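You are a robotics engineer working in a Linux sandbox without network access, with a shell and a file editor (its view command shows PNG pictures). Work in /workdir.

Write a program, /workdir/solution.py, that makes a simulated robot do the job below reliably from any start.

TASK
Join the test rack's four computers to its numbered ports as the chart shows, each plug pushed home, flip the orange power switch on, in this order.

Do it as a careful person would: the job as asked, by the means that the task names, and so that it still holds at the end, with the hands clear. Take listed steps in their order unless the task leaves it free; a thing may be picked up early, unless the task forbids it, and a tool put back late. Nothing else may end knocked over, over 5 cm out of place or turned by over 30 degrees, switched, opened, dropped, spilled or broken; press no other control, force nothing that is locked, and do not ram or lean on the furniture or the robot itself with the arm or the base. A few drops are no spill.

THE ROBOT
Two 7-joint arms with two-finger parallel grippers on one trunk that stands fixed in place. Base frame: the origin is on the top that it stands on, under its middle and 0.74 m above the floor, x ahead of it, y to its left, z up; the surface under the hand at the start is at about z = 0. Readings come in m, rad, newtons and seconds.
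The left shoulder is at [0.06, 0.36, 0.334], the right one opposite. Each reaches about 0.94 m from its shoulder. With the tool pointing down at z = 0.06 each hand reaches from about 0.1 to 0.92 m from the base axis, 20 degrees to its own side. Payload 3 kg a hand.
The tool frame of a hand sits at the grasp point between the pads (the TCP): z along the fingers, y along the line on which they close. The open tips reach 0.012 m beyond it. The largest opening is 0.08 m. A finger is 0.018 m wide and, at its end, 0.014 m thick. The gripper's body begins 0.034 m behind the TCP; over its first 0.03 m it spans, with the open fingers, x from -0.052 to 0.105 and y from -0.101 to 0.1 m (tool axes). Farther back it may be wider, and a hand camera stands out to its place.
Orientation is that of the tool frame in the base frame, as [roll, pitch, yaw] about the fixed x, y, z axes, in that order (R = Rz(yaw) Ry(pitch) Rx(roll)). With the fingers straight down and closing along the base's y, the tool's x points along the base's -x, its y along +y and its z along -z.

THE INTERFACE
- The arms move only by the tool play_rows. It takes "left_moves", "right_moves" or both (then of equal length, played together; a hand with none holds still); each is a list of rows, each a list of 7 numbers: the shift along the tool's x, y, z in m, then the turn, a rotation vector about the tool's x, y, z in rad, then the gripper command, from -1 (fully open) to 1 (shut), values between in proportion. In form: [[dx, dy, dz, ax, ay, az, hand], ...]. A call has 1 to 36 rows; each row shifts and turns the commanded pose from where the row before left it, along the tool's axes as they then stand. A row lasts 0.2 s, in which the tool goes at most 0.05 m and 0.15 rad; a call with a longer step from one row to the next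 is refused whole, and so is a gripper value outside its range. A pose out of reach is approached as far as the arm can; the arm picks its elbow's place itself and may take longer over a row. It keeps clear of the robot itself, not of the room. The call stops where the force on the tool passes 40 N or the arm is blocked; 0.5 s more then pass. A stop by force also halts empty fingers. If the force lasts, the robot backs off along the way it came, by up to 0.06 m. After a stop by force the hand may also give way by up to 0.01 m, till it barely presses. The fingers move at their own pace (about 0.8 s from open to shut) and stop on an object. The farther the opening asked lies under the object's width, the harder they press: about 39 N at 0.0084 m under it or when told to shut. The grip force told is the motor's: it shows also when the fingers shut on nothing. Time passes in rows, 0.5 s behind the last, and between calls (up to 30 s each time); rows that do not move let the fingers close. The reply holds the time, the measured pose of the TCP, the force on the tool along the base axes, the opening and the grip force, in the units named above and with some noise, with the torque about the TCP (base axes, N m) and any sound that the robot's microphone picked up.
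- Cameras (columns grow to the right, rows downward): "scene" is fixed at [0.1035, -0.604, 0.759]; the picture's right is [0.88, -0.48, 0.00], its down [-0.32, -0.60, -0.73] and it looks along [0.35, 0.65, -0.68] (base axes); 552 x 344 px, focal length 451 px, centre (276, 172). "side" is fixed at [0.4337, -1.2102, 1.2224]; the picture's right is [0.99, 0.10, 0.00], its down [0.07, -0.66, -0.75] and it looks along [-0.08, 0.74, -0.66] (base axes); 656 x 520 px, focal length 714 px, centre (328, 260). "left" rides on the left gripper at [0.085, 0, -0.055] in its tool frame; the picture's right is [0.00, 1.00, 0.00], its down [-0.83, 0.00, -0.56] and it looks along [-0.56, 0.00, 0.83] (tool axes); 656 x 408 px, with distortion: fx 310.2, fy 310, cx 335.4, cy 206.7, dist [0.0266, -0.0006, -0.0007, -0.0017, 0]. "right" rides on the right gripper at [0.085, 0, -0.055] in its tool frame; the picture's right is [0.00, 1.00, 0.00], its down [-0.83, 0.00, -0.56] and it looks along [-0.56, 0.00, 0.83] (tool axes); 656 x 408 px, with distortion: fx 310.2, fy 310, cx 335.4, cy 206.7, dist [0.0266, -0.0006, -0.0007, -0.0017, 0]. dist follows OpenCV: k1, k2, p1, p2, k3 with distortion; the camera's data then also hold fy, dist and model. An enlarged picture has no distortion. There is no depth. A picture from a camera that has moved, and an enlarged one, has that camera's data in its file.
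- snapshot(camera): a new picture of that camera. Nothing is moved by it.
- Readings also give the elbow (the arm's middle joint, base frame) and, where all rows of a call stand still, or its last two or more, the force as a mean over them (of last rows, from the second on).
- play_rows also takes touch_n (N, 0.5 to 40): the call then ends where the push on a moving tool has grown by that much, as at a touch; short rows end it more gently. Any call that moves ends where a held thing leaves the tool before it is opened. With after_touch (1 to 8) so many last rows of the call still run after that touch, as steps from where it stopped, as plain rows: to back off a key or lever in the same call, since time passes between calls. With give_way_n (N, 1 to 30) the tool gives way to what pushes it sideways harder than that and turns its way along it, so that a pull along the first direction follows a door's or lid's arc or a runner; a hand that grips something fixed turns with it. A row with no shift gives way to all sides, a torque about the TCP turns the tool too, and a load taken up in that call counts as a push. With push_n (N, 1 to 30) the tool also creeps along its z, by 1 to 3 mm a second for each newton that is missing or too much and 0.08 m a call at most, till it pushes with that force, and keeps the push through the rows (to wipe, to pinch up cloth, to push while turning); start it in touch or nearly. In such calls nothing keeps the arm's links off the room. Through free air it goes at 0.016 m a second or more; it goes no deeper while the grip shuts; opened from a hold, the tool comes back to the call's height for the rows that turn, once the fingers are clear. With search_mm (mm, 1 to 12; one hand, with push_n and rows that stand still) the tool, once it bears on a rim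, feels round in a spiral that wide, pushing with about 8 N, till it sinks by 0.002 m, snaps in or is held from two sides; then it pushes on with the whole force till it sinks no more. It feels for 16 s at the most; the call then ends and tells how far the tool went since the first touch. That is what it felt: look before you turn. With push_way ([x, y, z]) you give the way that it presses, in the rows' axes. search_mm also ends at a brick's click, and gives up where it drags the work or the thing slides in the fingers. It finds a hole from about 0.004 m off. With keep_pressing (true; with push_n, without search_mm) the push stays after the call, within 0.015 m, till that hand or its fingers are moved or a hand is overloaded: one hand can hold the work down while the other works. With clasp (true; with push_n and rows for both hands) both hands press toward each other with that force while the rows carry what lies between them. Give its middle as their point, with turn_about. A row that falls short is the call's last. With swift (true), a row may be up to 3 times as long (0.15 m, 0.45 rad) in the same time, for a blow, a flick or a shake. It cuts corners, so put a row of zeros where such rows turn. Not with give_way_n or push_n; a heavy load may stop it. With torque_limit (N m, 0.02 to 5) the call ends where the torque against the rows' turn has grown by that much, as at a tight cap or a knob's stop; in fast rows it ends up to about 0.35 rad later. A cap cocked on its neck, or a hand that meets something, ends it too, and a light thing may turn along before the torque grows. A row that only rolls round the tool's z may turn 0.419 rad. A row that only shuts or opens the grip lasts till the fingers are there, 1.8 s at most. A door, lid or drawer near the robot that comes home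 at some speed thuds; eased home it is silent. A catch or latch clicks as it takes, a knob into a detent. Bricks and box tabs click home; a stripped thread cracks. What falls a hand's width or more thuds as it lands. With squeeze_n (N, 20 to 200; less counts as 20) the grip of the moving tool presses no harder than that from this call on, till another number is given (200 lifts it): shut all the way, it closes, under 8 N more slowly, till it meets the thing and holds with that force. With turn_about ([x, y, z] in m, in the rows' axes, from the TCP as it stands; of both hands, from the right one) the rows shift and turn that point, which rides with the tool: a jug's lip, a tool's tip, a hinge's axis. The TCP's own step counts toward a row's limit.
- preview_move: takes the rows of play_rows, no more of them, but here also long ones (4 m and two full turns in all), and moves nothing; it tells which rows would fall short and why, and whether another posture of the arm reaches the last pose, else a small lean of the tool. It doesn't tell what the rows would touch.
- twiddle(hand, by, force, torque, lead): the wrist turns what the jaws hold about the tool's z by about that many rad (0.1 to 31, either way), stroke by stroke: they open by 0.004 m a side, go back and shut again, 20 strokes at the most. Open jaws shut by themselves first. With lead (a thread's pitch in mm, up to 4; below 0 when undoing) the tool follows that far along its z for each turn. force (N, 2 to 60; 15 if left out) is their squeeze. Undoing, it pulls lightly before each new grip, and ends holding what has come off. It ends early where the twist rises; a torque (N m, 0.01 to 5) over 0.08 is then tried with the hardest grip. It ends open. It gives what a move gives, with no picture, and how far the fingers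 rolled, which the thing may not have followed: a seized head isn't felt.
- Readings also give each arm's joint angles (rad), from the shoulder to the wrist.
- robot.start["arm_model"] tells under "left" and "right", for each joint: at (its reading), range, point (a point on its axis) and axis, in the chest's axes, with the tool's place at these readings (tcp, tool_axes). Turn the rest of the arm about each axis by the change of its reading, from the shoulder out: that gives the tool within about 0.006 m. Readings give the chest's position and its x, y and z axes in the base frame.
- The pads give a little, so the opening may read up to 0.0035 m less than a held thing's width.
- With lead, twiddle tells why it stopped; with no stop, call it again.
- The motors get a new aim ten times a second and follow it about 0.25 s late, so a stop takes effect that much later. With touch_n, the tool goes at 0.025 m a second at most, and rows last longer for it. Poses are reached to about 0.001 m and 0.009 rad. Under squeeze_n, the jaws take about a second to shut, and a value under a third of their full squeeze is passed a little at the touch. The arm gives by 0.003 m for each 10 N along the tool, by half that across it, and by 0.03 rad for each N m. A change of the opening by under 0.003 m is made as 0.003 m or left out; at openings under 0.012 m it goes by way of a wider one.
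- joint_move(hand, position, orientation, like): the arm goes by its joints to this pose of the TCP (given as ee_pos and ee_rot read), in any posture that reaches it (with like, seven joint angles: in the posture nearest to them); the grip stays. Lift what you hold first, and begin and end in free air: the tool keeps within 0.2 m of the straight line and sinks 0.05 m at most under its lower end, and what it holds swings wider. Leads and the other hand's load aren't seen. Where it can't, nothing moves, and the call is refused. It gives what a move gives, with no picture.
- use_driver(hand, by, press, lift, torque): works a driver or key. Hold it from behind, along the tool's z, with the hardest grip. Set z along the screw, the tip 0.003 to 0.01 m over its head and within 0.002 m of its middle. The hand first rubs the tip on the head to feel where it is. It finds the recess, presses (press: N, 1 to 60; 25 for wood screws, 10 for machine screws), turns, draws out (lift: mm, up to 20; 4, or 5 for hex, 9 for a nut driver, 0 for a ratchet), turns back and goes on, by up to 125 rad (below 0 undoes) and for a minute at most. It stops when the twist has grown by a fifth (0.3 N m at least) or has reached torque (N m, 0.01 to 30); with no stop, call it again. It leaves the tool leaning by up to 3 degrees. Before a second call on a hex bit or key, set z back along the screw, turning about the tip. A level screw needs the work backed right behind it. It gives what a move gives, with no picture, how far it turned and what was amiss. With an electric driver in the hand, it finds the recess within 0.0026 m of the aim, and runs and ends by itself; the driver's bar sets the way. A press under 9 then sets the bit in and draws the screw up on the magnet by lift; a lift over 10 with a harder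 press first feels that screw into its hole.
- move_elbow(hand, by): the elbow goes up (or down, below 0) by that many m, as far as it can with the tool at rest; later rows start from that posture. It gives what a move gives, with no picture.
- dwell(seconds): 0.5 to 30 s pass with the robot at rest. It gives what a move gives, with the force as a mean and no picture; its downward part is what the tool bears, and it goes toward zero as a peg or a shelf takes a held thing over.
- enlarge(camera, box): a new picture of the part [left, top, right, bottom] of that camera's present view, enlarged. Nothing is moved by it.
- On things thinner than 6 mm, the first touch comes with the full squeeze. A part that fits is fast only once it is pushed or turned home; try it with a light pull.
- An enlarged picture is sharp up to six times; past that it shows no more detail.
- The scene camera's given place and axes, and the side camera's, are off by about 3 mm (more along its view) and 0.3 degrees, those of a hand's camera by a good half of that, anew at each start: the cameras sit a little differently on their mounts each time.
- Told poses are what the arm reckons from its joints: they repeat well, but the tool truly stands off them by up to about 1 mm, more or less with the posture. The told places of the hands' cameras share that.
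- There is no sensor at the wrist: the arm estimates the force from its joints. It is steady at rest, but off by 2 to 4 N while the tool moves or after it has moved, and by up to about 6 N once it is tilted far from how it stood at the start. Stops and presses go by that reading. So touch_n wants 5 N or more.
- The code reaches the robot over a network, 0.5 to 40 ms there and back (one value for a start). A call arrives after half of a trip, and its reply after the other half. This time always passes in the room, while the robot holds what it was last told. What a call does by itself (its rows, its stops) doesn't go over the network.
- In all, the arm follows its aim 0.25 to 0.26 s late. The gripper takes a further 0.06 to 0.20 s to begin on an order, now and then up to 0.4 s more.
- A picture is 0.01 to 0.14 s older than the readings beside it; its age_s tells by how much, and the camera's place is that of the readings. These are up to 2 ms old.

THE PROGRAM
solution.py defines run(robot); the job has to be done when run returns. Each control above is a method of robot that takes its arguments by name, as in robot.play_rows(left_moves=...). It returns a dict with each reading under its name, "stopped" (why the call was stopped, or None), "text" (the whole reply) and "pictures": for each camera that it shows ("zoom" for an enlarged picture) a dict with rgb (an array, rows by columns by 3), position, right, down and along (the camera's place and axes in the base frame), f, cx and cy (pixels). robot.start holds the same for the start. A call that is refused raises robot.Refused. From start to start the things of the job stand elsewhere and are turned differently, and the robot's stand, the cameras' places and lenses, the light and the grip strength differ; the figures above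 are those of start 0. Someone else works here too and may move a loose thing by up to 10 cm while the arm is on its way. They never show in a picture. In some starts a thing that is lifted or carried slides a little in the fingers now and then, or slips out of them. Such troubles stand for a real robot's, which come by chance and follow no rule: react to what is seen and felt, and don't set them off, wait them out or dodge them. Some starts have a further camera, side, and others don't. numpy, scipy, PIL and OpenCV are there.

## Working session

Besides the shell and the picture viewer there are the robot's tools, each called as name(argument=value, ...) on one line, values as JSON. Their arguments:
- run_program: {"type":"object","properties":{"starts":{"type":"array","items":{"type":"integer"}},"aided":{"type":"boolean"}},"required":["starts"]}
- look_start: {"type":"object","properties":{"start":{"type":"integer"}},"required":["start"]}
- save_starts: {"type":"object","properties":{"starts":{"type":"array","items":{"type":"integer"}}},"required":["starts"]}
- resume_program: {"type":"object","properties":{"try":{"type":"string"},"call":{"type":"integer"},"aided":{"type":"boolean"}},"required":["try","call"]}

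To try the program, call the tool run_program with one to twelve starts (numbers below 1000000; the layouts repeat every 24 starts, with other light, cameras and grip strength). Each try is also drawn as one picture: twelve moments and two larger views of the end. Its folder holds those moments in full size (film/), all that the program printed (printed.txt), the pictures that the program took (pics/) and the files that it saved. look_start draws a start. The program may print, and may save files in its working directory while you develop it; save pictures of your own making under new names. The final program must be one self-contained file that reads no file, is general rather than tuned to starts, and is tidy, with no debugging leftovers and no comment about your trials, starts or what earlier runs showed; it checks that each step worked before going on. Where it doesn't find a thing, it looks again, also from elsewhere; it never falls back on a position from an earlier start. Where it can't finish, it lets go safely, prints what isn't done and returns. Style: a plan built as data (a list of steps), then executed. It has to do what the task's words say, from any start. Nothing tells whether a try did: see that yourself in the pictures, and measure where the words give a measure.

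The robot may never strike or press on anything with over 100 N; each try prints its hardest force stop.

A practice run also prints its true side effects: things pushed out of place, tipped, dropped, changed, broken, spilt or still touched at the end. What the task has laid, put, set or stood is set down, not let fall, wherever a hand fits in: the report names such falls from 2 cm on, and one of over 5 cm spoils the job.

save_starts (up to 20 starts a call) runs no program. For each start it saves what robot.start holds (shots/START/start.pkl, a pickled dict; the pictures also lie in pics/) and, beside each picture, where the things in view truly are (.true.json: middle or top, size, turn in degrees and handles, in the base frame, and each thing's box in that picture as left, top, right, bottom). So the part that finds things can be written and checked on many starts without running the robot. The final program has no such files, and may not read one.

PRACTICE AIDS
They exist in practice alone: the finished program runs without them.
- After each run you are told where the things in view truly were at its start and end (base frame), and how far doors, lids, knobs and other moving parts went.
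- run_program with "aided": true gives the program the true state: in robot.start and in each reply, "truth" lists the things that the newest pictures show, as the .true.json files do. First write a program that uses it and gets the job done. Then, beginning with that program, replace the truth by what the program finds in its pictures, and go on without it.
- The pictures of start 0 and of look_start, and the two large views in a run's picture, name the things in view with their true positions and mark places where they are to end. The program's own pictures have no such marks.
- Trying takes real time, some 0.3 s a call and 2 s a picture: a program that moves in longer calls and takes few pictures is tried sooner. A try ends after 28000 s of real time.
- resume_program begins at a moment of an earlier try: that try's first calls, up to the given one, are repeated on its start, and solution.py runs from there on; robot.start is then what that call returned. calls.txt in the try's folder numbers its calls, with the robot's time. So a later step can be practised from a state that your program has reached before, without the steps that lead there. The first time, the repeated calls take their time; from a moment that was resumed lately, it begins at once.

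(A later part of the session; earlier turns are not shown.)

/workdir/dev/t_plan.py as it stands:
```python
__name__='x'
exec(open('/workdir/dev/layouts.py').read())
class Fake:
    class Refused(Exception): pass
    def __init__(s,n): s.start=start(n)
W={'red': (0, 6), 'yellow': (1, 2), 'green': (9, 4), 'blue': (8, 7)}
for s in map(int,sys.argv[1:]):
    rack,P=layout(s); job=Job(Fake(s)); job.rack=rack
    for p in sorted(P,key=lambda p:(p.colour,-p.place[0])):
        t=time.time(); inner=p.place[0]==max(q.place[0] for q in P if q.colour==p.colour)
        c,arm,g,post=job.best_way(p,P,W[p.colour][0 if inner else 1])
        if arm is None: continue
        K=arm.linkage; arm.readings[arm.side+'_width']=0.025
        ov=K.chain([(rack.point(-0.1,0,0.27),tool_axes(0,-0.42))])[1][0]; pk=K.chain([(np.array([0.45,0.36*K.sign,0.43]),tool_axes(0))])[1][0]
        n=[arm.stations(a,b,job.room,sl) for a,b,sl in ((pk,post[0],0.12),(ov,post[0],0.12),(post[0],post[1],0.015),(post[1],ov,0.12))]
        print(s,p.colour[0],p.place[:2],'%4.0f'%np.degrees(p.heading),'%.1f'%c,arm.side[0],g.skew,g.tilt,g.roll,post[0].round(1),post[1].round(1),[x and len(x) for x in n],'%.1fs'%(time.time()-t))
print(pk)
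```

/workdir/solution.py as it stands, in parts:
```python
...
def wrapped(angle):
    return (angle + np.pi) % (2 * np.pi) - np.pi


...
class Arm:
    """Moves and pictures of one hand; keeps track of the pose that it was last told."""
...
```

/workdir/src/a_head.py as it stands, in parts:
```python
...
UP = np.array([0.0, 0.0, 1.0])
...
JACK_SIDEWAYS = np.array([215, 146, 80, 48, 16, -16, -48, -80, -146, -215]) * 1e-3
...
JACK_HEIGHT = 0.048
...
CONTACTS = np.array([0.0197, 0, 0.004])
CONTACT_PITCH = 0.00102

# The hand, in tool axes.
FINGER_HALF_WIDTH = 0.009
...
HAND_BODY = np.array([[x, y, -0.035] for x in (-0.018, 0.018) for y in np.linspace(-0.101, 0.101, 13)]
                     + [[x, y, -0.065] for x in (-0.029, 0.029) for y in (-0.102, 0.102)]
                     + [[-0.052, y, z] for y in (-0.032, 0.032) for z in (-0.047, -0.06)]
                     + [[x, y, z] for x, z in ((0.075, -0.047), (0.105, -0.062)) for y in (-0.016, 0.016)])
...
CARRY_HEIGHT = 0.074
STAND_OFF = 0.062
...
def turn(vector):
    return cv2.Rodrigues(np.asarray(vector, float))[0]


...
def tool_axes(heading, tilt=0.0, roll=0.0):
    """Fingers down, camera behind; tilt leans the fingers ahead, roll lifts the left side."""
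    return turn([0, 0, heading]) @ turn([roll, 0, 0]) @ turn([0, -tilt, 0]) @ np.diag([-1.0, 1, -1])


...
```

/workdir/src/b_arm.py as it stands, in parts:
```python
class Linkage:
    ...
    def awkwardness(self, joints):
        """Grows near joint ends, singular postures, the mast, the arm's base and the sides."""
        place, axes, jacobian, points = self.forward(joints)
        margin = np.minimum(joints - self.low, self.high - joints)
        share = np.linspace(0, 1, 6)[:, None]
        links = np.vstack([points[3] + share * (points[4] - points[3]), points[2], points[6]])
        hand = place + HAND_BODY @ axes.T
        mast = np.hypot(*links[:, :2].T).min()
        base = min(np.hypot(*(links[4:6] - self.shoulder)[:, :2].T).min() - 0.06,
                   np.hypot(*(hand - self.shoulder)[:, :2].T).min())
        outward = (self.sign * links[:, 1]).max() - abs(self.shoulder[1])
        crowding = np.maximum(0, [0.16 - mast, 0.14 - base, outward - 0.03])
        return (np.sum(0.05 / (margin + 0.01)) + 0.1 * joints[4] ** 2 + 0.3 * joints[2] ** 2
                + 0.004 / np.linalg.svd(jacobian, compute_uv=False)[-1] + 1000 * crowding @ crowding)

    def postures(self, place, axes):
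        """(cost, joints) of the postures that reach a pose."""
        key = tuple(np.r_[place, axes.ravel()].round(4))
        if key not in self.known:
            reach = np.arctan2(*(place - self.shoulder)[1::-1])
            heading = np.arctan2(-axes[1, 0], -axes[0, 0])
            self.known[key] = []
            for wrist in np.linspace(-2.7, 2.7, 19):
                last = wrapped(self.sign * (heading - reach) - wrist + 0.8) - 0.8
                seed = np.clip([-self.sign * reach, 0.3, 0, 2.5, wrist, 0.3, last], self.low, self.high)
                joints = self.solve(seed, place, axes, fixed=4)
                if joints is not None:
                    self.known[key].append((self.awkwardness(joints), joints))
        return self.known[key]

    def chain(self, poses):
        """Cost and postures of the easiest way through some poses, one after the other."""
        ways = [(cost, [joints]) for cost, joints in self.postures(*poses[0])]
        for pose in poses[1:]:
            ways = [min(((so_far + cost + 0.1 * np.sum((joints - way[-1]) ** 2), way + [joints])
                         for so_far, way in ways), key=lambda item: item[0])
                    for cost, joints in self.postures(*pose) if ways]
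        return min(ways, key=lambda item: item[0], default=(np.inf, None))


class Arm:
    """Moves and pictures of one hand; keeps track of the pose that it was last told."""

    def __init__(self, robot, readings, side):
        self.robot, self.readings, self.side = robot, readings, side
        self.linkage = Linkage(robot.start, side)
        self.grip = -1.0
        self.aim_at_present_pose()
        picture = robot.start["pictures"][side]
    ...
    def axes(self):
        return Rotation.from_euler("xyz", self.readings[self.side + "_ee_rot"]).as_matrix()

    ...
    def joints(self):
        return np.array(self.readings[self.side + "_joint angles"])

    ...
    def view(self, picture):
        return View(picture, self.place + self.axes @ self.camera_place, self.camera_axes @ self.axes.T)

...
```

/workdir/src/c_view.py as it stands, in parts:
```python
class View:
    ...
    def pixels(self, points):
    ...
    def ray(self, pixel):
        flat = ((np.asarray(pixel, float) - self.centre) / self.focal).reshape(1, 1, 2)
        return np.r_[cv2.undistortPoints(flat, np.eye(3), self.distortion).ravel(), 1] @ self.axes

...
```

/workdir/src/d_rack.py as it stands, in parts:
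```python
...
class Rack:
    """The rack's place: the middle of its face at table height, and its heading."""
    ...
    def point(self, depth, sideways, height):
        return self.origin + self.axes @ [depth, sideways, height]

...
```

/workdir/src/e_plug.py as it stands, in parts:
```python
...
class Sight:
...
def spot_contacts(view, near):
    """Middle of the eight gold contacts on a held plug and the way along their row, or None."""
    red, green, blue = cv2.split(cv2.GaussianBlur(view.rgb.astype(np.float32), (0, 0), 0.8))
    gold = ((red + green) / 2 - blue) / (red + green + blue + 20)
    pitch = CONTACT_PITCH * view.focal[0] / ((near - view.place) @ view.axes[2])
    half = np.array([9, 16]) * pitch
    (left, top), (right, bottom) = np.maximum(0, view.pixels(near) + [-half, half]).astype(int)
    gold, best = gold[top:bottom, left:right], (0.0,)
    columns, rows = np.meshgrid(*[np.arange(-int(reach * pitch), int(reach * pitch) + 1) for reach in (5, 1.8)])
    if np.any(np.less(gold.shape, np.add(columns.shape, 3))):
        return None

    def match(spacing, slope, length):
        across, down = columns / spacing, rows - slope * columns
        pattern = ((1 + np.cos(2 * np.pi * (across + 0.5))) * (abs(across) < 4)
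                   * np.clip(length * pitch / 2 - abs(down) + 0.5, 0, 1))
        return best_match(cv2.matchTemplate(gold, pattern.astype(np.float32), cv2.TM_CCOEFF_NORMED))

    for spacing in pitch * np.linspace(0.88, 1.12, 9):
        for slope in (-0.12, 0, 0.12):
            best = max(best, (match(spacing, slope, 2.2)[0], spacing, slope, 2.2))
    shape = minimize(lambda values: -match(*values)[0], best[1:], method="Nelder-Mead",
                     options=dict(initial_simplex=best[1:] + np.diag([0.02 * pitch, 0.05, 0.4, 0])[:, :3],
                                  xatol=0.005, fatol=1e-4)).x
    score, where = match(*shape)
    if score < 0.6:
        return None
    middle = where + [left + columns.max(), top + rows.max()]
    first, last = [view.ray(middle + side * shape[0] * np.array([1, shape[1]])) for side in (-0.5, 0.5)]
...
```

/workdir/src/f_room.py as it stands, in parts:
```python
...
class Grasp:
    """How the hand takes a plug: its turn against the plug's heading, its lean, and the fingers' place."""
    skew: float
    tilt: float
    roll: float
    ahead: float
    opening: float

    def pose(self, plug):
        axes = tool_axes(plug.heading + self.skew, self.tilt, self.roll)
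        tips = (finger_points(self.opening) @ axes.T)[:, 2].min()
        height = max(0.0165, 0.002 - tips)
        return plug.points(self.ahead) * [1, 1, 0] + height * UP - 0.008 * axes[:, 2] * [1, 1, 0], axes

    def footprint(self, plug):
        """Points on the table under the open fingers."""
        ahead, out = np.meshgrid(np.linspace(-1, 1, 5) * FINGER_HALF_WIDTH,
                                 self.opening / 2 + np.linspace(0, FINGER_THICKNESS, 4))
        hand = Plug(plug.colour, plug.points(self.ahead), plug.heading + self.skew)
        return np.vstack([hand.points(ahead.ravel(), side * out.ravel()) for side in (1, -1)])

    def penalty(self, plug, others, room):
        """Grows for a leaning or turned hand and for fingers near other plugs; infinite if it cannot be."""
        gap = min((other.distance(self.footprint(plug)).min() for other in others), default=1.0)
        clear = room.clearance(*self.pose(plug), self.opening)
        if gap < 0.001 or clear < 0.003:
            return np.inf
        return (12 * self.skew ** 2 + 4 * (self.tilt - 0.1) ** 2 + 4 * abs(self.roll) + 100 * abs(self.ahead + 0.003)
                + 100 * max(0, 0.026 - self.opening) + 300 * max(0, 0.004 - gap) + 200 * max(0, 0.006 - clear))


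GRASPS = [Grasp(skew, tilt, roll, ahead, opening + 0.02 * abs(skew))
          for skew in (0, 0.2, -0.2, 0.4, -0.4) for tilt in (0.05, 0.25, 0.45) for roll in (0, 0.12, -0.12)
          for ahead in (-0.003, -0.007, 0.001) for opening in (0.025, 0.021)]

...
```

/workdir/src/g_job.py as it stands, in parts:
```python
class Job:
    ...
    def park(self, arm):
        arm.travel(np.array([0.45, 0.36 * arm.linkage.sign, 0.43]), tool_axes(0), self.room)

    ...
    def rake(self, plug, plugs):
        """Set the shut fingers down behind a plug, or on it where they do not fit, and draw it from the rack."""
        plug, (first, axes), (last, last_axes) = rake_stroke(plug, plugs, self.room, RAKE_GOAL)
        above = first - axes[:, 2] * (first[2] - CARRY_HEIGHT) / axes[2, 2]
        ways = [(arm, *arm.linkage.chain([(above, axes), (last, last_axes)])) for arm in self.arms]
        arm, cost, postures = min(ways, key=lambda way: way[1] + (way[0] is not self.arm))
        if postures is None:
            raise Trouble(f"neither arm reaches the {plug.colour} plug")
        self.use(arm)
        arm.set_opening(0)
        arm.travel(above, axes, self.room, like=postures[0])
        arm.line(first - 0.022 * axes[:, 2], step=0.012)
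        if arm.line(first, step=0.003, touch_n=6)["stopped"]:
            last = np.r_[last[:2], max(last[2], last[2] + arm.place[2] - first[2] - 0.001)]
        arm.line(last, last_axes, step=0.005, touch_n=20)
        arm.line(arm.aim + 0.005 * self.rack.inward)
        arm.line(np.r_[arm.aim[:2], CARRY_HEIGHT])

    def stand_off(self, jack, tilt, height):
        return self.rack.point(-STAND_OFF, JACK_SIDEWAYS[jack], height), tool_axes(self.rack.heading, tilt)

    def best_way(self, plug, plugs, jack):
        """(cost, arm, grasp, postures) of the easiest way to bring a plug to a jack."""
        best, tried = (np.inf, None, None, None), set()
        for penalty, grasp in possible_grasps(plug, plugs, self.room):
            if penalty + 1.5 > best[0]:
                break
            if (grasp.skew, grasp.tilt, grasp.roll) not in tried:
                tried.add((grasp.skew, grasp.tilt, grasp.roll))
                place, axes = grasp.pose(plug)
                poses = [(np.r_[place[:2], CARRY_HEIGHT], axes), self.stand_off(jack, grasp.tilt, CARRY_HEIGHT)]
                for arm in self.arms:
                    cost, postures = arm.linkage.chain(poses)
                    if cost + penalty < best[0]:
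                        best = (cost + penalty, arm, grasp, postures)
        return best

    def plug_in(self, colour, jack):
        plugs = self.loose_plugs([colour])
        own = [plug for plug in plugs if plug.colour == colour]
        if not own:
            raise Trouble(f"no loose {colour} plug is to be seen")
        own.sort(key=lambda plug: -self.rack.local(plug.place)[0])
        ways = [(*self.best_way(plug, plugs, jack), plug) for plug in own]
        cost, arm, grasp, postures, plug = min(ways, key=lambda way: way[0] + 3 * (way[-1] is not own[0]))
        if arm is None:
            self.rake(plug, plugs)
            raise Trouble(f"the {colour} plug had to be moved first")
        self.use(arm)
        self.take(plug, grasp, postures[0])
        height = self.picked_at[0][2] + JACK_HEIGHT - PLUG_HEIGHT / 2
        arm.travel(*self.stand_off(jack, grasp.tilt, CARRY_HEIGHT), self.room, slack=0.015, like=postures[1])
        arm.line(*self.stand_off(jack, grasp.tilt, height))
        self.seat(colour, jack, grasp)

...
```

```bash
cd /workdir; python - <<'E'
s=open('/workdir/src/b_arm.py').read()
old=s[s.index("        hand = place + HAND_BODY"):s.index("    def postures(")]
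new='''        hand = place + HAND_BODY @ axes.T
        mast = min(np.hypot(*links[:, :2].T).min(), np.hypot(*hand[:, :2].T).min() + 0.08)
        from_bases = [np.hypot(part[:, 0] - self.shoulder[0], abs(part[:, 1]) - abs(self.shoulder[1])).min()
                      for part in (hand, links[4:6])]
        outward = (self.sign * links[:, 1]).max() - abs(self.shoulder[1])
        crowding = np.maximum(0, [0.16 - mast, 2 * (0.135 - from_bases[0]), 0.2 - from_bases[1], outward - 0.03])
        return (np.sum(0.05 / (margin + 0.01)) + 0.1 * joints[4] ** 2 + 0.3 * joints[2] ** 2
                + 0.004 / np.linalg.svd(jacobian, compute_uv=False)[-1] + 1000 * crowding @ crowding)

'''
s=s.replace(old,new)
old=s[s.index("    def chain("):s.index("class Arm:")]
new='''    def chain(self, first, last):
        """Cost and postures of the easiest way between two poses that turns the hand the short way round."""
        ways = [(cost + later + 0.1 * np.sum((end - start) ** 2), (start, end))
                for cost, start in self.postures(*first) for later, end in self.postures(*last)
                if abs((end - start) @ [1, 0, 1, 0, -1, 0, -1]) < 3.4]
        return min(ways, key=lambda way: way[0], default=(np.inf, None))


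'''
s=s.replace(old,new)
open('/workdir/src/b_arm.py','w').write(s)
s=open('/workdir/src/g_job.py').read()
s=s.replace("chain([(above, axes), (last, last_axes)])","chain((above, axes), (last, last_axes))").replace("chain(poses)","chain(*poses)")
open('/workdir/src/g_job.py','w').write(s)
E
sed -i 's/K.chain(\[(rack.point(-0.1,0,0.27),tool_axes(0,-0.42))\])/K.chain(*[(rack.point(-0.1,0,0.27),tool_axes(0,-0.42))]*2)/; s/K.chain(\[(np.array(\[0.45,0.36\*K.sign,0.43\]),tool_axes(0))\])/K.chain(*[(np.array([0.45,0.36*K.sign,0.43]),tool_axes(0))]*2)/' dev/t_plan.py
(python dev/t_plan.py 0 1 2 3 4 5 6 7 8 9 10 11 > tmp/p1.txt &  python dev/t_plan.py 12 13 14 15 16 17 18 19 20 21 22 23 > tmp/p2.txt; wait); cat tmp/p1.txt tmp/p2.txt | grep -E "^[0-9]+ r |None|^1[278] y|^17 " | cut -c1-200
```

```text
0 r [0.24  0.135]  -91 3.1 l 0 0.05 0 [ 0.2  0.3  0.9  2.6  2.4 -0.3 -3. ] [-0.3  0.3  0.7  2.6  2.4 -0.4 -2. ] [3, 2, 1, 3] 2.6s
0 r [0.197 0.14 ]  -94 2.6 l 0 0.05 0 [ 1.5  0.2 -0.8  2.7 -2.4 -0.3  1.6] [ 0.6  0.3  0.2  2.6 -0.3  0.3  1.1] [None, 2, 4, 1] 2.3s
1 g [ 0.196 -0.084]  101 2.2 r 0 0.25 0 [ 0.2  0.2  0.5  2.7 -2.1 -0.1  1. ] [ 0.6  0.4  0.3  2.3 -0.9  0.4  1.7] [None, 2, 2, 1] 1.1s
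1 r [0.272 0.148]  -72 2.4 r 0.2 0.05 -0.12 [ 1.5  0.5 -0.3  2.1  0.3  0.7  2. ] [ 1.2  0.8 -0.1  1.6  0.   0.8  1.2] [2, 1, 1, 1] 1.5s
1 r [0.23  0.134]  -72 2.7 l 0 0.25 0 [-0.3  0.2  0.8  2.8 -2.4 -0.   1.7] [ 0.8  0.3 -0.   2.6 -0.9  0.2  1.7] [None, 2, 2, 1] 2.2s
2 r [0.237 0.148] -119 3.3 l 0 0.05 0 [-0.1  0.5  1.2  2.7  2.1 -0.4 -3.2] [-0.3  0.3  0.7  2.6  2.4 -0.4 -2. ] [3, 2, 2, 3] 2.6s
2 r [0.199 0.169] -119 2.7 l 0 0.05 0 [ 1.4  0.2 -0.8  2.8 -2.4 -0.3  1. ] [ 0.6  0.3  0.2  2.6 -0.3  0.3  1.1] [None, 3, 4, 1] 2.3s
3 r [0.21  0.083] -111 2.5 l 0 0.25 0 [ 1.7  0.1 -0.5  2.9  1.5  0.2 -2.2] [ 1.5  0.2 -0.9  2.8  2.1  0.  -1.4] [2, 1, 2, 2] 1.5s
3 r [0.168 0.098] -111 2.3 l 0 0.25 0 [ 0.1  0.2  0.6  2.8 -2.1 -0.1  0.8] [ 0.8  0.3 -0.   2.6 -0.9  0.2  1.7] [None, 2, 2, 1] 1.1s
4 r [0.258 0.118] -111 2.9 l 0.2 0.25 0 [ 1.   0.   0.1  2.9  1.5  0.2 -2.2] [ 1.1  0.2 -0.5  2.7  2.4 -0.1 -1.8] [2, 1, 2, 3] 1.9s
4 r [0.217 0.134] -111 2.2 l 0 0.25 0 [ 0.6  0.2 -0.2  2.9 -1.8 -0.3  0.3] [ 0.8  0.3 -0.   2.6 -0.9  0.2  1.7] [None, 2, 4, 1] 1.1s
5 r [0.261 0.148] -106 3.4 l 0 0.05 0 [ 0.   0.4  0.9  2.6  2.4 -0.4 -3.4] [-0.2  0.3  0.5  2.6  2.7 -0.3 -2.5] [3, 3, 1, None] 2.4s
5 r [0.219 0.16 ] -106 2.6 l 0 0.25 0 [-0.2  0.2  0.5  2.9 -2.1 -0.2  0.6] [ 0.4  0.2  0.3  2.6 -1.2  0.2  1.8] [None, 2, 2, 2] 1.9s
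6 g [ 0.197 -0.124]  111 2.3 r 0 0.25 0 [ 0.1  0.2  0.5  2.8 -2.1 -0.2  0.7] [ 0.7  0.3  0.2  2.4 -0.9  0.3  1.7] [None, 2, 2, 1] 1.2s
6 r [0.214 0.037]  -64 2.0 l 0 0.05 0 [ 0.6  0.1  0.4  2.9 -0.3  0.1  0.2] [ 0.1  0.   0.3  3.  -0.3  0.1  0.6] [1, 1, 2, 1] 0.4s
6 r [0.175 0.017]  -64 1.3 l 0 0.05 0 [ 1.3  0.1 -0.1  2.9  0.   0.1  0.1] [ 1.1  0.3 -0.1  2.4  0.   0.3  1. ] [2, 1, 1, 1] 0.2s
7 r [0.291 0.201] -100 3.4 l 0 0.05 0 [-0.2  0.4  0.9  2.6  2.4 -0.4 -3.5] [-0.3  0.3  0.7  2.6  2.4 -0.4 -2. ] [3, 3, 1, 3] 2.5s
7 r [0.248 0.209] -100 2.5 l 0 0.05 0 [ 1.2  0.2 -0.8  2.8 -2.4 -0.3  1.1] [ 0.6  0.3  0.2  2.6 -0.3  0.3  1.1] [None, 3, 6, 1] 1.7s
8 r [0.285 0.235]  -87 3.4 l 0 0.05 0 [-0.3  0.3  1.   2.7  2.4 -0.3 -3.3] [-0.2  0.3  0.5  2.6  2.7 -0.3 -2.5] [3, 3, 1, None] 2.6s
8 r [0.241 0.233]  -87 3.1 l 0.2 0.05 0 [ 1.1  0.2 -0.8  2.8 -2.4 -0.2  1.4] [ 0.6  0.2  0.2  2.7 -0.3  0.2  1. ] [None, 2, 4, 1] 2.6s
9 r [0.245 0.045] -109 2.1 l 0 0.05 0 [ 0.7  0.1  0.4  2.8  0.   0.2 -0.9] [ 0.1  0.   0.2  3.  -0.3  0.1  0.6] [2, 1, 2, 1] 0.5s
9 r [0.203 0.059] -109 1.7 l 0 0.05 0 [ 1.2  0.1 -0.   2.9  0.3  0.1 -1. ] [ 1.4  0.4 -0.4  2.4  0.3  0.4  0.7] [1, 1, 2, 1] 0.2s
10 r [0.261 0.083] -113 2.4 l 0 0.25 0 [ 0.8  0.1  0.2  2.8  1.2  0.2 -2.1] [ 1.1  0.2 -0.5  2.7  2.4 -0.1 -1.8] [2, 1, 2, 3] 1.1s
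10 r [0.22 0.1 ] -112 2.1 l 0 0.25 0 [ 0.5  0.2  0.   2.7 -2.1 -0.3  0.8] [ 0.8  0.3 -0.1  2.6 -0.9  0.2  1.7] [None, 2, 2, 1] 0.9s
11 r [0.26  0.162] -114 3.3 l 0 0.25 -0.12 [ 1.1 -0.  -0.3  3.   0.9  0.3 -2.1] [ 1.5  0.2 -0.9  2.8  2.1  0.  -1.4] [1, 1, 2, 2] 2.4s
11 r [0.219 0.19 ] -114 3.0 l 0 0.05 0 [ 1.3  0.2 -0.8  2.8 -2.4 -0.3  1. ] [ 0.6  0.3  0.2  2.6 -0.3  0.3  1.1] [None, 3, 6, 1] 2.7s
12 r [0.285 0.306]  -89 4.8 l 0.2 0.05 0 [-0.7  0.3  1.1  2.8  2.4 -0.3 -3.4] [-0.4  0.3  0.5  2.6  2.7 -0.3 -2.7] [None, None, 1, None] 4.6s
12 r [0.241 0.305]  -89 9.3 l 0.4 0.05 -0.12 [ 0.7  0.2 -0.8  2.9 -2.4 -0.3  1.2] [ 0.5  0.1  0.2  2.8 -0.3  0.2  0.9] [None, None, None, 1] 4.3s
12 y [0.327 0.209] -110 5.7 r -0.4 0.05 0.12 [ 1.   0.7  0.2  1.8 -0.3  0.8 -2.6] [ 0.6  1.1  0.8  1.3 -0.9  1.   1.6] [3, 1, 2, 1] 0.2s
12 y [0.285 0.224] -110 3.6 l 0 0.25 0 [ 0.5  0.3 -0.5  2.7 -2.1 -0.4  0.3] [ 1.6  0.5 -1.4  2.9 -1.2 -0.4  1.5] [None, None, 3, 2] 2.9s
13 r [0.257 0.118]  -82 2.5 l 0 0.25 0 [ 1.   0.1  0.1  2.8  1.8  0.1 -2.1] [ 1.1  0.2 -0.5  2.7  2.4 -0.1 -1.8] [2, 1, 2, 3] 1.6s
13 r [0.213 0.111]  -82 2.5 l 0 0.25 0 [-0.4  0.3  1.   2.8 -2.1  0.   1.2] [ 0.8  0.3 -0.   2.6 -0.9  0.2  1.7] [None, 2, 3, 1] 1.6s
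14 r [0.241 0.084]  -97 2.5 l 0 0.05 0 [ 1.1  0.  -0.1  2.9  0.3  0.1 -0.9] [ 0.1  0.   0.3  3.  -0.3  0.1  0.6] [1, 1, 2, 1] 1.5s
14 r [0.198 0.09 ]  -97 2.2 l 0 0.25 0 [ 0.   0.2  0.6  2.8 -2.1 -0.1  1. ] [ 0.7  0.3  0.2  2.4 -0.9  0.3  1.7] [None, 2, 2, 1] 1.0s
15 r [0.228 0.041]  -99 2.1 l 0 0.05 0 [ 0.7  0.1  0.3  2.9  0.   0.1 -0.7] [ 0.1  0.   0.3  3.  -0.3  0.1  0.6] [1, 1, 2, 1] 0.4s
15 r [0.184 0.041] -102 1.5 l 0 0.05 0 [ 1.4  0.1 -0.2  2.9  0.3  0.1 -0.8] [ 1.4  0.4 -0.4  2.4  0.3  0.4  0.7] [2, 1, 1, 1] 0.2s
16 r [0.23  0.152]  -94 3.1 l 0 0.05 0 [-0.1  0.4  1.2  2.8  2.1 -0.4 -2.7] [-0.3  0.3  0.7  2.6  2.4 -0.4 -2. ] [None, 2, 1, 3] 2.5s
16 r [0.186 0.154]  -94 2.7 l 0 0.05 0 [ 1.5  0.2 -0.8  2.8 -2.4 -0.3  1.5] [ 0.6  0.3  0.2  2.6 -0.3  0.3  1.1] [None, 2, 4, 1] 2.2s
17 b [ 0.276 -0.057]   70 3.0 r -0.2 0.25 -0.12 [ 1.5  0.2 -0.4  2.9  0.3 -0.2 -0.2] [ 2.   0.3 -0.9  2.8  0.6  0.   0.6] [2, 1, 2, 1] 0.5s
17 g [ 0.192 -0.094]  108 4.1 r 0 0.05 0 [ 0.4  0.4  0.9  2.6  2.4 -0.4 -3.1] [ 0.1  0.3  0.7  2.6  2.4 -0.4 -1.7] [3, 2, 1, 3] 2.7s
17 r [0.216 0.059]  -54 1.6 r 0 0.05 0 [ 1.8  0.3 -0.5  2.5  0.3  0.4  2. ] [ 1.3  0.6 -0.1  1.9  0.   0.6  1.2] [2, 1, 1, 1] 0.2s
17 r [0.181 0.033]  -53 1.3 l 0 0.05 0 [ 1.4  0.1 -0.2  2.9  0.   0.1  0.3] [ 1.2  0.3 -0.2  2.5  0.   0.3  1. ] [2, 1, 1, 1] 0.3s
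17 y [0.265 0.087]  -83 2.4 l 0 0.05 0.12 [ 0.7  0.1  0.1  2.9 -0.9  0.1  0.2] [ 0.6  0.1  0.1  2.9 -0.3  0.2  1.1] [2, 1, 1, 1] 0.4s
18 r [0.276 0.307]  -74 4.3 l 0.2 0.05 0 [-0.7  0.2  1.1  2.8  2.4 -0.2 -3.1] [-0.4  0.3  0.5  2.6  2.7 -0.3 -2.7] [None, 2, 1, None] 4.0s
18 r [0.233 0.295]  -73 6.5 l 0.2 0.05 -0.12 [ 0.6  0.2 -0.7  2.9 -2.4 -0.3  1.3] [ 0.5  0.1  0.2  2.8 -0.3  0.2  0.9] [None, None, 4, 1] 4.2s
18 y [0.282 0.199]  -71 2.6 r 0.2 0.05 -0.12 [ 1.5  0.6 -0.3  1.9  0.3  0.8  2. ] [ 1.2  0.9 -0.1  1.4  0.   0.8  1.2] [2, 1, 1, 1] 2.0s
18 y [0.24  0.184]  -71 3.1 l 0 0.05 0 [ 0.   0.2  1.   2.7  2.4 -0.3 -2.7] [-0.2  0.4  0.7  2.5  2.4 -0.4 -1.9] [None, 2, 1, 5] 2.6s
19 r [0.257 0.13 ]  -80 2.9 l 0.2 0.25 0 [ 1.   0.1  0.1  2.8  2.1  0.  -2.2] [ 1.3  0.2 -0.5  2.7  2.1 -0.1 -1.3] [2, 1, 2, 2] 2.1s
19 r [0.213 0.123]  -80 2.6 l 0 0.25 0 [-0.2  0.2  0.8  2.8 -2.4 -0.   1.6] [ 0.7  0.3  0.2  2.4 -0.9  0.3  1.7] [None, 2, 2, 1] 2.0s
20 r [0.225 0.038]  -75 2.0 l 0 0.05 0 [ 0.5  0.1  0.5  2.9 -0.3  0.1 -0. ] [ 0.1  0.   0.3  3.  -0.3  0.1  0.6] [1, 1, 2, 1] 0.4s
20 r [0.183 0.027]  -75 1.2 l 0 0.05 0 [ 1.2  0.1  0.1  2.9  0.   0.1 -0.1] [ 1.1  0.3 -0.1  2.4  0.   0.3  1. ] [2, 1, 1, 1] 0.2s
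21 r [0.239 0.12 ] -121 3.1 l 0 0.05 -0.12 [ 1.5 -0.  -0.6  3.   0.3  0.3 -1.5] [ 1.8  0.2 -1.2  2.9  0.9  0.2 -0.2] [1, 1, 3, 1] 2.3s
21 r [0.202 0.143] -121 2.2 l 0 0.25 0 [ 0.4  0.2  0.1  2.8 -2.1 -0.3  0.5] [ 1.1  0.3 -0.2  2.5 -0.6  0.2  1.5] [None, 3, 2, 1] 1.1s
22 r [0.229 0.157]  -89 3.1 l 0 0.05 0 [ 0.1  0.3  0.9  2.7  2.4 -0.3 -3. ] [-0.3  0.3  0.7  2.6  2.4 -0.4 -2. ] [None, 2, 1, 3] 2.8s
22 r [0.185 0.156]  -89 2.7 l 0 0.05 0 [ 1.6  0.2 -0.8  2.8 -2.4 -0.3  1.6] [ 0.6  0.3  0.2  2.6 -0.3  0.3  1.1] [None, 2, 4, 1] 2.5s
23 r [0.287 0.198]  -67 2.3 r 0.2 0.05 0 [ 1.6  0.6 -0.4  2.   0.3  0.6  2. ] [ 1.2  0.8 -0.1  1.6  0.   0.8  1.2] [2, 1, 2, 1] 1.2s
23 r [0.247 0.181]  -67 2.7 l 0 0.05 0 [ 1.6  0.3 -1.1  2.8 -2.1 -0.3  1.5] [ 1.   0.3 -0.2  2.6  0.   0.3  0.9] [2, 2, 5, 1] 2.3s
```

```bash
cd /workdir; python - <<'E'
s=open('/workdir/src/b_arm.py').read()
s=s.replace("np.linspace(-2.7, 2.7, 19)","np.linspace(-1.2, 1.2, 9)").replace("0.1 * joints[4] ** 2","0.3 * joints[4] ** 2")
open('/workdir/src/b_arm.py','w').write(s)
s=open('/workdir/src/f_room.py').read()
s=s.replace('''    opening: float

    def pose(self, plug):
        axes = tool_axes(plug.heading + self.skew, self.tilt, self.roll)
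''','''    opening: float
    camera_ahead: bool

    def axes(self, heading, roll=0.0):
        return tool_axes(heading, self.tilt, roll) @ turn(np.pi * self.camera_ahead * UP)

    def pose(self, plug):
        axes = self.axes(plug.heading + self.skew, self.roll)
''').replace("return (12 * self.skew ** 2 + 4 * (self.tilt - 0.1) ** 2 + 4 * abs(self.roll) + 100 * abs(self.ahead + 0.003)\n                + 100 * max(0, 0.026 - self.opening) + 300 * max(0, 0.004 - gap) + 200 * max(0, 0.006 - clear))",
"return (16 * self.skew ** 2 + 4 * (self.tilt - 0.1) ** 2 + 4 * abs(self.roll) + 0.7 * self.camera_ahead\n                + 100 * abs(self.ahead + 0.003) + 100 * max(0, 0.025 - self.opening)\n                + 300 * max(0, 0.004 - gap) + 200 * max(0, 0.006 - clear))")
s=s.replace("opening + 0.02 * abs(skew))","opening + 0.02 * abs(skew), camera_ahead)").replace("for opening in (0.025, 0.021)]","for opening in (0.025, 0.021) for camera_ahead in (False, True)]")
open('/workdir/src/f_room.py','w').write(s)
s=open('/workdir/src/g_job.py').read()
s=s.replace('''    def stand_off(self, jack, tilt, height):
        return self.rack.point(-STAND_OFF, JACK_SIDEWAYS[jack], height), tool_axes(self.rack.heading, tilt)
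''','''    def stand_off(self, jack, grasp, height=CARRY_HEIGHT, depth=-STAND_OFF):
        return self.rack.point(depth, JACK_SIDEWAYS[jack], height), grasp.axes(self.rack.heading)
''').replace("self.stand_off(jack, grasp.tilt, CARRY_HEIGHT)","self.stand_off(jack, grasp)").replace("self.stand_off(jack, grasp.tilt, height)","self.stand_off(jack, grasp, height)")
old=s[s.index("            if penalty + 1.5"):s.index("        return best\n\n    def plug_in")]
new='''            kind = (grasp.skew, grasp.tilt, grasp.roll, grasp.camera_ahead)
            if penalty + 0.8 > best[0] or kind in tried:
                continue
            tried.add(kind)
            place, axes = grasp.pose(plug)
            for arm in self.arms:
                cost, postures = arm.linkage.chain((np.r_[place[:2], CARRY_HEIGHT], axes), self.stand_off(jack, grasp))
                cost += penalty + 0.5 * (arm is not self.arm)
                if cost < best[0] and arm.linkage.postures(*self.stand_off(jack, grasp, JACK_HEIGHT, 0.0)):
                    best = (cost, arm, grasp, postures)
'''
s=s.replace(old,new)
open('/workdir/src/g_job.py','w').write(s)
s=open('/workdir/src/e_plug.py').read()
s=s.replace('''    for spacing in pitch * np.linspace''','''    length = CONTACT_LENGTH / CONTACT_PITCH * abs(view.ray(view.pixels(near)) @ UP) / np.linalg.norm(view.ray(view.pixels(near)))
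    for spacing in pitch * np.linspace''').replace("(match(spacing, slope, 2.2)[0], spacing, slope, 2.2)","(match(spacing, slope, length)[0], spacing, slope, length)").replace("for reach in (5, 1.8)]","for reach in (5, 2.2)]")
open('/workdir/src/e_plug.py','w').write(s)
s=open('/workdir/src/a_head.py').read()
s=s.replace("CONTACT_PITCH = 0.00102\n","CONTACT_PITCH = 0.00102\nCONTACT_LENGTH = 0.0045\n")
open('/workdir/src/a_head.py','w').write(s)
E
sed -i 's/g.skew,g.tilt,g.roll,/g.skew,g.tilt,g.roll,"REV" if g.camera_ahead else "",/' dev/t_plan.py
(python dev/t_plan.py 0 1 2 3 4 5 6 7 8 9 10 11 > tmp/p1.txt &  python dev/t_plan.py 12 13 14 15 16 17 18 19 20 21 22 23 > tmp/p2.txt; wait); cat tmp/p1.txt tmp/p2.txt | grep -E "^(0|2|6|8|9|12|18) r |None|^1[278] y|^17 " | cut -c1-200
```

```text
0 r [0.24  0.135]  -91 1.6 r 0 0.05 0 REV [ 1.3  0.4 -0.   2.3  0.   0.5 -0.3] [ 1.2  0.8 -0.1  1.6  0.   0.8 -2. ] [2, 1, 1, 1] 0.6s
0 r [0.197 0.14 ]  -94 1.8 r 0 0.05 0 REV [ 1.3  0.4 -0.   2.3  0.   0.5 -0.2] [ 0.7  0.3  0.2  2.5 -0.3  0.3 -2. ] [2, 1, 1, 1] 0.7s
2 r [0.237 0.148] -119 1.7 r 0 0.25 0 REV [1.1 0.5 0.1 2.  0.  0.8 0.2] [ 1.2  0.8 -0.1  1.6 -0.3  0.7 -1.7] [2, 1, 1, 1] 0.7s
2 r [0.199 0.169] -119 2.1 r 0 0.05 0 REV [1.3 0.5 0.  2.2 0.  0.6 0.2] [ 0.7  0.3  0.2  2.5 -0.3  0.3 -2. ] [2, 1, 2, 1] 1.2s
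6 r [0.214 0.037]  -64 1.6 r 0 0.05 0 REV [ 1.4  0.2 -0.2  2.6  0.   0.3 -0.8] [ 1.2  0.7 -0.1  1.8  0.   0.7 -2. ] [2, 1, 1, 1] 0.5s
6 r [0.175 0.017]  -64 1.7 l 0 0.05 0  [ 1.3  0.1 -0.1  2.9  0.   0.1  0.1] [ 1.1  0.3 -0.1  2.4  0.   0.3  1. ] [2, 1, 1, 1] 0.5s
8 r [0.285 0.235]  -87 1.5 r 0 0.05 0 REV [ 1.2  0.7 -0.   1.8  0.   0.7 -0.4] [ 1.2  1.  -0.1  1.3  0.   0.9 -2. ] [2, 1, 1, 1] 0.6s
8 r [0.241 0.233]  -87 2.1 r 0 0.05 0 REV [ 1.3  0.6 -0.   1.9  0.   0.7 -0.3] [ 0.7  0.4  0.2  2.3 -0.3  0.4 -1.9] [2, 1, 2, 1] 1.4s
9 r [0.245 0.045] -109 1.7 r 0 0.25 0 REV [ 1.2  0.3 -0.1  2.4  0.   0.7 -0.1] [ 1.2  0.7 -0.1  1.8 -0.3  0.5 -1.7] [2, 1, 1, 1] 0.5s
9 r [0.203 0.059] -109 1.9 r 0 0.05 0 REV [1.2 0.3 0.  2.5 0.  0.4 0. ] [ 0.6  0.2  0.2  2.6 -0.3  0.3 -2.1] [2, 1, 1, 1] 0.6s
12 r [0.285 0.306]  -89 2.2 r 0 0.25 -0.12 REV [ 1.2  1.   0.   1.1  0.   1.3 -0.4] [ 1.2  1.1  0.   1.  -0.3  1.  -1.7] [2, 1, 2, 1] 1.5s
12 r [0.241 0.305]  -89 8.9 r 0.4 0.05 -0.12 REV [ 1.2  0.8  0.1  1.5  0.   1.  -0.7] [ 0.8  0.5  0.2  2.2 -0.3  0.5 -1.9] [2, 1, 2, 1] 3.5s
12 y [0.327 0.209] -110 5.3 r -0.4 0.05 0.12 REV [ 1.3  0.7 -0.2  1.8  0.   0.8  0.4] [ 1.2  0.9 -0.1  1.4  0.   0.8 -2. ] [2, 1, 1, 1] 0.2s
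12 y [0.285 0.224] -110 1.6 r 0 0.05 0 REV [ 1.2  0.6 -0.   1.9  0.   0.7 -0. ] [ 0.9  0.7  0.2  1.7 -0.3  0.7 -1.8] [2, 1, 1, 1] 0.7s
17 b [ 0.276 -0.057]   70 3.2 r -0.2 0.25 -0.12  [ 1.5  0.2 -0.4  2.9  0.3 -0.2 -0.2] [ 2.   0.3 -0.9  2.8  0.3  0.   0.8] [2, 1, 2, 1] 0.5s
17 g [ 0.192 -0.094]  108 3.1 l 0 0.25 0 REV [1.3 0.4 0.  2.3 0.  0.7 0. ] [ 1.4  0.6 -0.2  2.  -0.3  0.5 -1.7] [2, 1, 1, 1] 1.4s
17 r [0.216 0.059]  -54 1.5 r 0 0.05 0 REV [ 1.4  0.3 -0.2  2.5  0.   0.4 -1. ] [ 1.3  0.6 -0.1  1.9  0.   0.6 -1.9] [2, 1, 1, 1] 0.5s
17 r [0.181 0.033]  -53 1.7 l 0 0.05 0  [ 1.4  0.1 -0.2  2.9  0.   0.1  0.3] [ 1.2  0.3 -0.2  2.5  0.   0.3  1. ] [2, 1, 1, 1] 0.5s
17 y [0.265 0.087]  -83 2.3 r 0 0.25 0.12 REV [ 1.3  0.4 -0.1  2.3 -0.3  0.7 -0.2] [ 1.2  0.4 -0.1  2.4 -0.6  0.3 -1.5] [2, 1, 1, 1] 0.5s
18 r [0.276 0.307]  -74 3.4 r 0.2 0.25 -0.12 REV [ 1.1  1.   0.2  1.2 -0.3  1.3 -0.6] [ 1.2  1.1  0.   1.  -0.3  1.  -1.7] [2, 1, 2, 1] 2.5s
18 r [0.233 0.295]  -73 5.1 r 0.4 0.05 -0.12 REV [ 1.3  0.8  0.   1.5  0.   0.9 -1. ] [ 1.1  0.5 -0.1  2.2  0.   0.5 -2.1] [2, 1, 2, 1] 3.7s
18 y [0.282 0.199]  -71 1.4 r 0 0.05 0 REV [ 1.3  0.6 -0.1  2.   0.   0.6 -0.7] [ 1.2  0.9 -0.1  1.4  0.   0.8 -2. ] [2, 1, 1, 1] 0.6s
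18 y [0.24  0.184]  -71 1.4 r 0 0.05 0 REV [ 1.3  0.5 -0.1  2.1  0.   0.6 -0.6] [ 1.2  0.7 -0.1  1.7  0.   0.7 -2. ] [2, 1, 1, 1] 0.6s
```

```bash
cd /workdir; sed -i 's/0.36 \* arm.linkage.sign, 0.43\]/0.36 * arm.linkage.sign, 0.5]/' src/g_job.py
cat > dev/log.py <<'E'


# ---- development wrapper ----
import pickle, builtins, traceback
_LOG=open('log.txt','w'); _N=[0]; _print=builtins.print
def log(*a): _print(*a,file=_LOG,flush=True)
def print(*a): log('!!',*a); _print(*a)
def _truth(arm):
    T=arm.readings.get('truth') or []
    return ' '.join('%s(%.0f,%.0f,%.0f|%s,%s)'%(t['name'][0],*np.array(t['centre'])*1e3,'%.0f'%np.degrees(wrapped(np.radians((t['yaw'] or 0)+90))),t['tilt']) for t in sorted(T,key=lambda t:(t['name'],-t['centre'][0])) if 'plug' in t['name'])
_call=Arm.call
def call(self,control,**kw):
    try: r=_call(self,control,**kw)
    except Trouble as e: log('  REFUSED',self.side[0],e,np.round(kw.get('position',0),3),np.round(kw.get('like',0),2)); raise
    if control not in('snapshot','enlarge','preview_move'):
        ex=[l for l in r['text'].split('\n') if not l.startswith(('left_','right_','time','chest','left joints','right joints','stops so far','stopped'))]
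        st=r['stopped'] or ''
        st='TOUCH' if 'as much as was asked' in st else st[:110] and 'STOP '+st[:110]
        log(f"  {r['time']:.0f} {self.side[0]} {control[:5]}",' '.join('%.1f'%v for v in self.place*1e3),'F',' '.join('%.0f'%v for v in self.force),'w%.1f'%(self.opening*1e3),
              np.round(self.joints,1).tolist() if control=='joint_move' else '',st,*[e[:200] for e in ex])
    return r
Arm.call=call
def _keep(fn,tag):
    def f(self,*a,**k):
        view=fn(self,*a,**k); import sys; name=f'v{_N[0]:03d}_{sys._getframe(1).f_code.co_name}'; _N[0]+=1
        pickle.dump({'rgb':view.rgb,'place':view.place,'axes':view.axes,'focal':view.focal,'centre':view.centre,'distortion':view.distortion,
                 'side':self.side,'tcp':self.place,'tool':self.axes,'opening':self.opening,'truth':self.readings.get('truth'),'args':a,
                 'rack':_JOB and _JOB[0].rack and (_JOB[0].rack.origin,_JOB[0].rack.heading),'seated':_JOB and dict(_JOB[0].seated)},open(name+'.pkl','wb'))
        log('  PIC',name,_truth(self)); return view
    return f
Arm.look=_keep(Arm.look,''); Arm.look_closer=_keep(Arm.look_closer,'')
_JOB=[]
def _fmt(x):
    if isinstance(x,Plug): return '%s(%.0f,%.0f|%.0f|%.2f)'%(x.colour[0],*x.place[:2]*1e3,np.degrees(x.heading),x.score)
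    if isinstance(x,Grasp): return 'G(sk%.1f t%.2f r%.2f a%.0f o%.0f%s)'%(x.skew,x.tilt,x.roll,x.ahead*1e3,x.opening*1e3,' REV'*x.camera_ahead)
    if isinstance(x,Arm): return x.side
    if isinstance(x,Rack): return 'Rack(%.1f,%.1f,%.4f)'%(*x.origin[:2]*1e3,x.heading)
    if isinstance(x,(list,tuple)): return '['+' '.join(map(_fmt,x))+']'
    if isinstance(x,np.ndarray): return ('rot'+str(Rotation.from_matrix(x).as_rotvec().round(3)) if x.shape==(3,3) else str(x.round(4)) if x.size<=3 else '.')
    if isinstance(x,float): return '%.3f'%x
    return str(x)[:60] if isinstance(x,(str,int,dict,type(None))) else '.'
def _trace(owner,name,args=True,result=True):
    fn=getattr(owner,name) if owner else globals()[name]
    def f(*a,**k):
        if owner is Job and not _JOB: _JOB.append(a[0])
        if args: log('>',name,*[_fmt(x)[:90] for x in a[1:]])
        r=fn(*a,**k)
        if result: log('<',name,_fmt(r))
        return r
    f.__name__=name
    setattr(owner,name,f) if owner else globals().__setitem__(name,f)
for _n in 'get_ready survey make_room rake plug_in take seat let_go switch_on set_down nudge check pull_out'.split():
    if hasattr(Job,_n): _trace(Job,_n,True,False)
for _n in 'loose_plugs best_way spot_switch seating'.split():
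    if hasattr(Job,_n): _trace(Job,_n,False,True)
for _n in 'held_plug find_rack read_chart rake_stroke calibrate'.split(): _trace(None,_n,False,True)
_trace(Rack,'spot_jack',False,False)
_run=run
def run(robot):
    try: _run(robot)
    except Exception: print(traceback.format_exc())
    if _JOB: log('END',_JOB[0].seated); _print('END',len(_JOB[0].seated),'seated, t=%.0f'%_JOB[0].arm.readings['time'])
E
cat > dev/build.sh <<'E'
#!/bin/bash
cd /workdir; cat src/[a-z]_*.py "$@" > solution.py; python -c "import ast;ast.parse(open('/workdir/solution.py').read())"; wc -l solution.py
E
chmod +x dev/build.sh; dev/build.sh dev/log.py
```

```text
1144 solution.py
```

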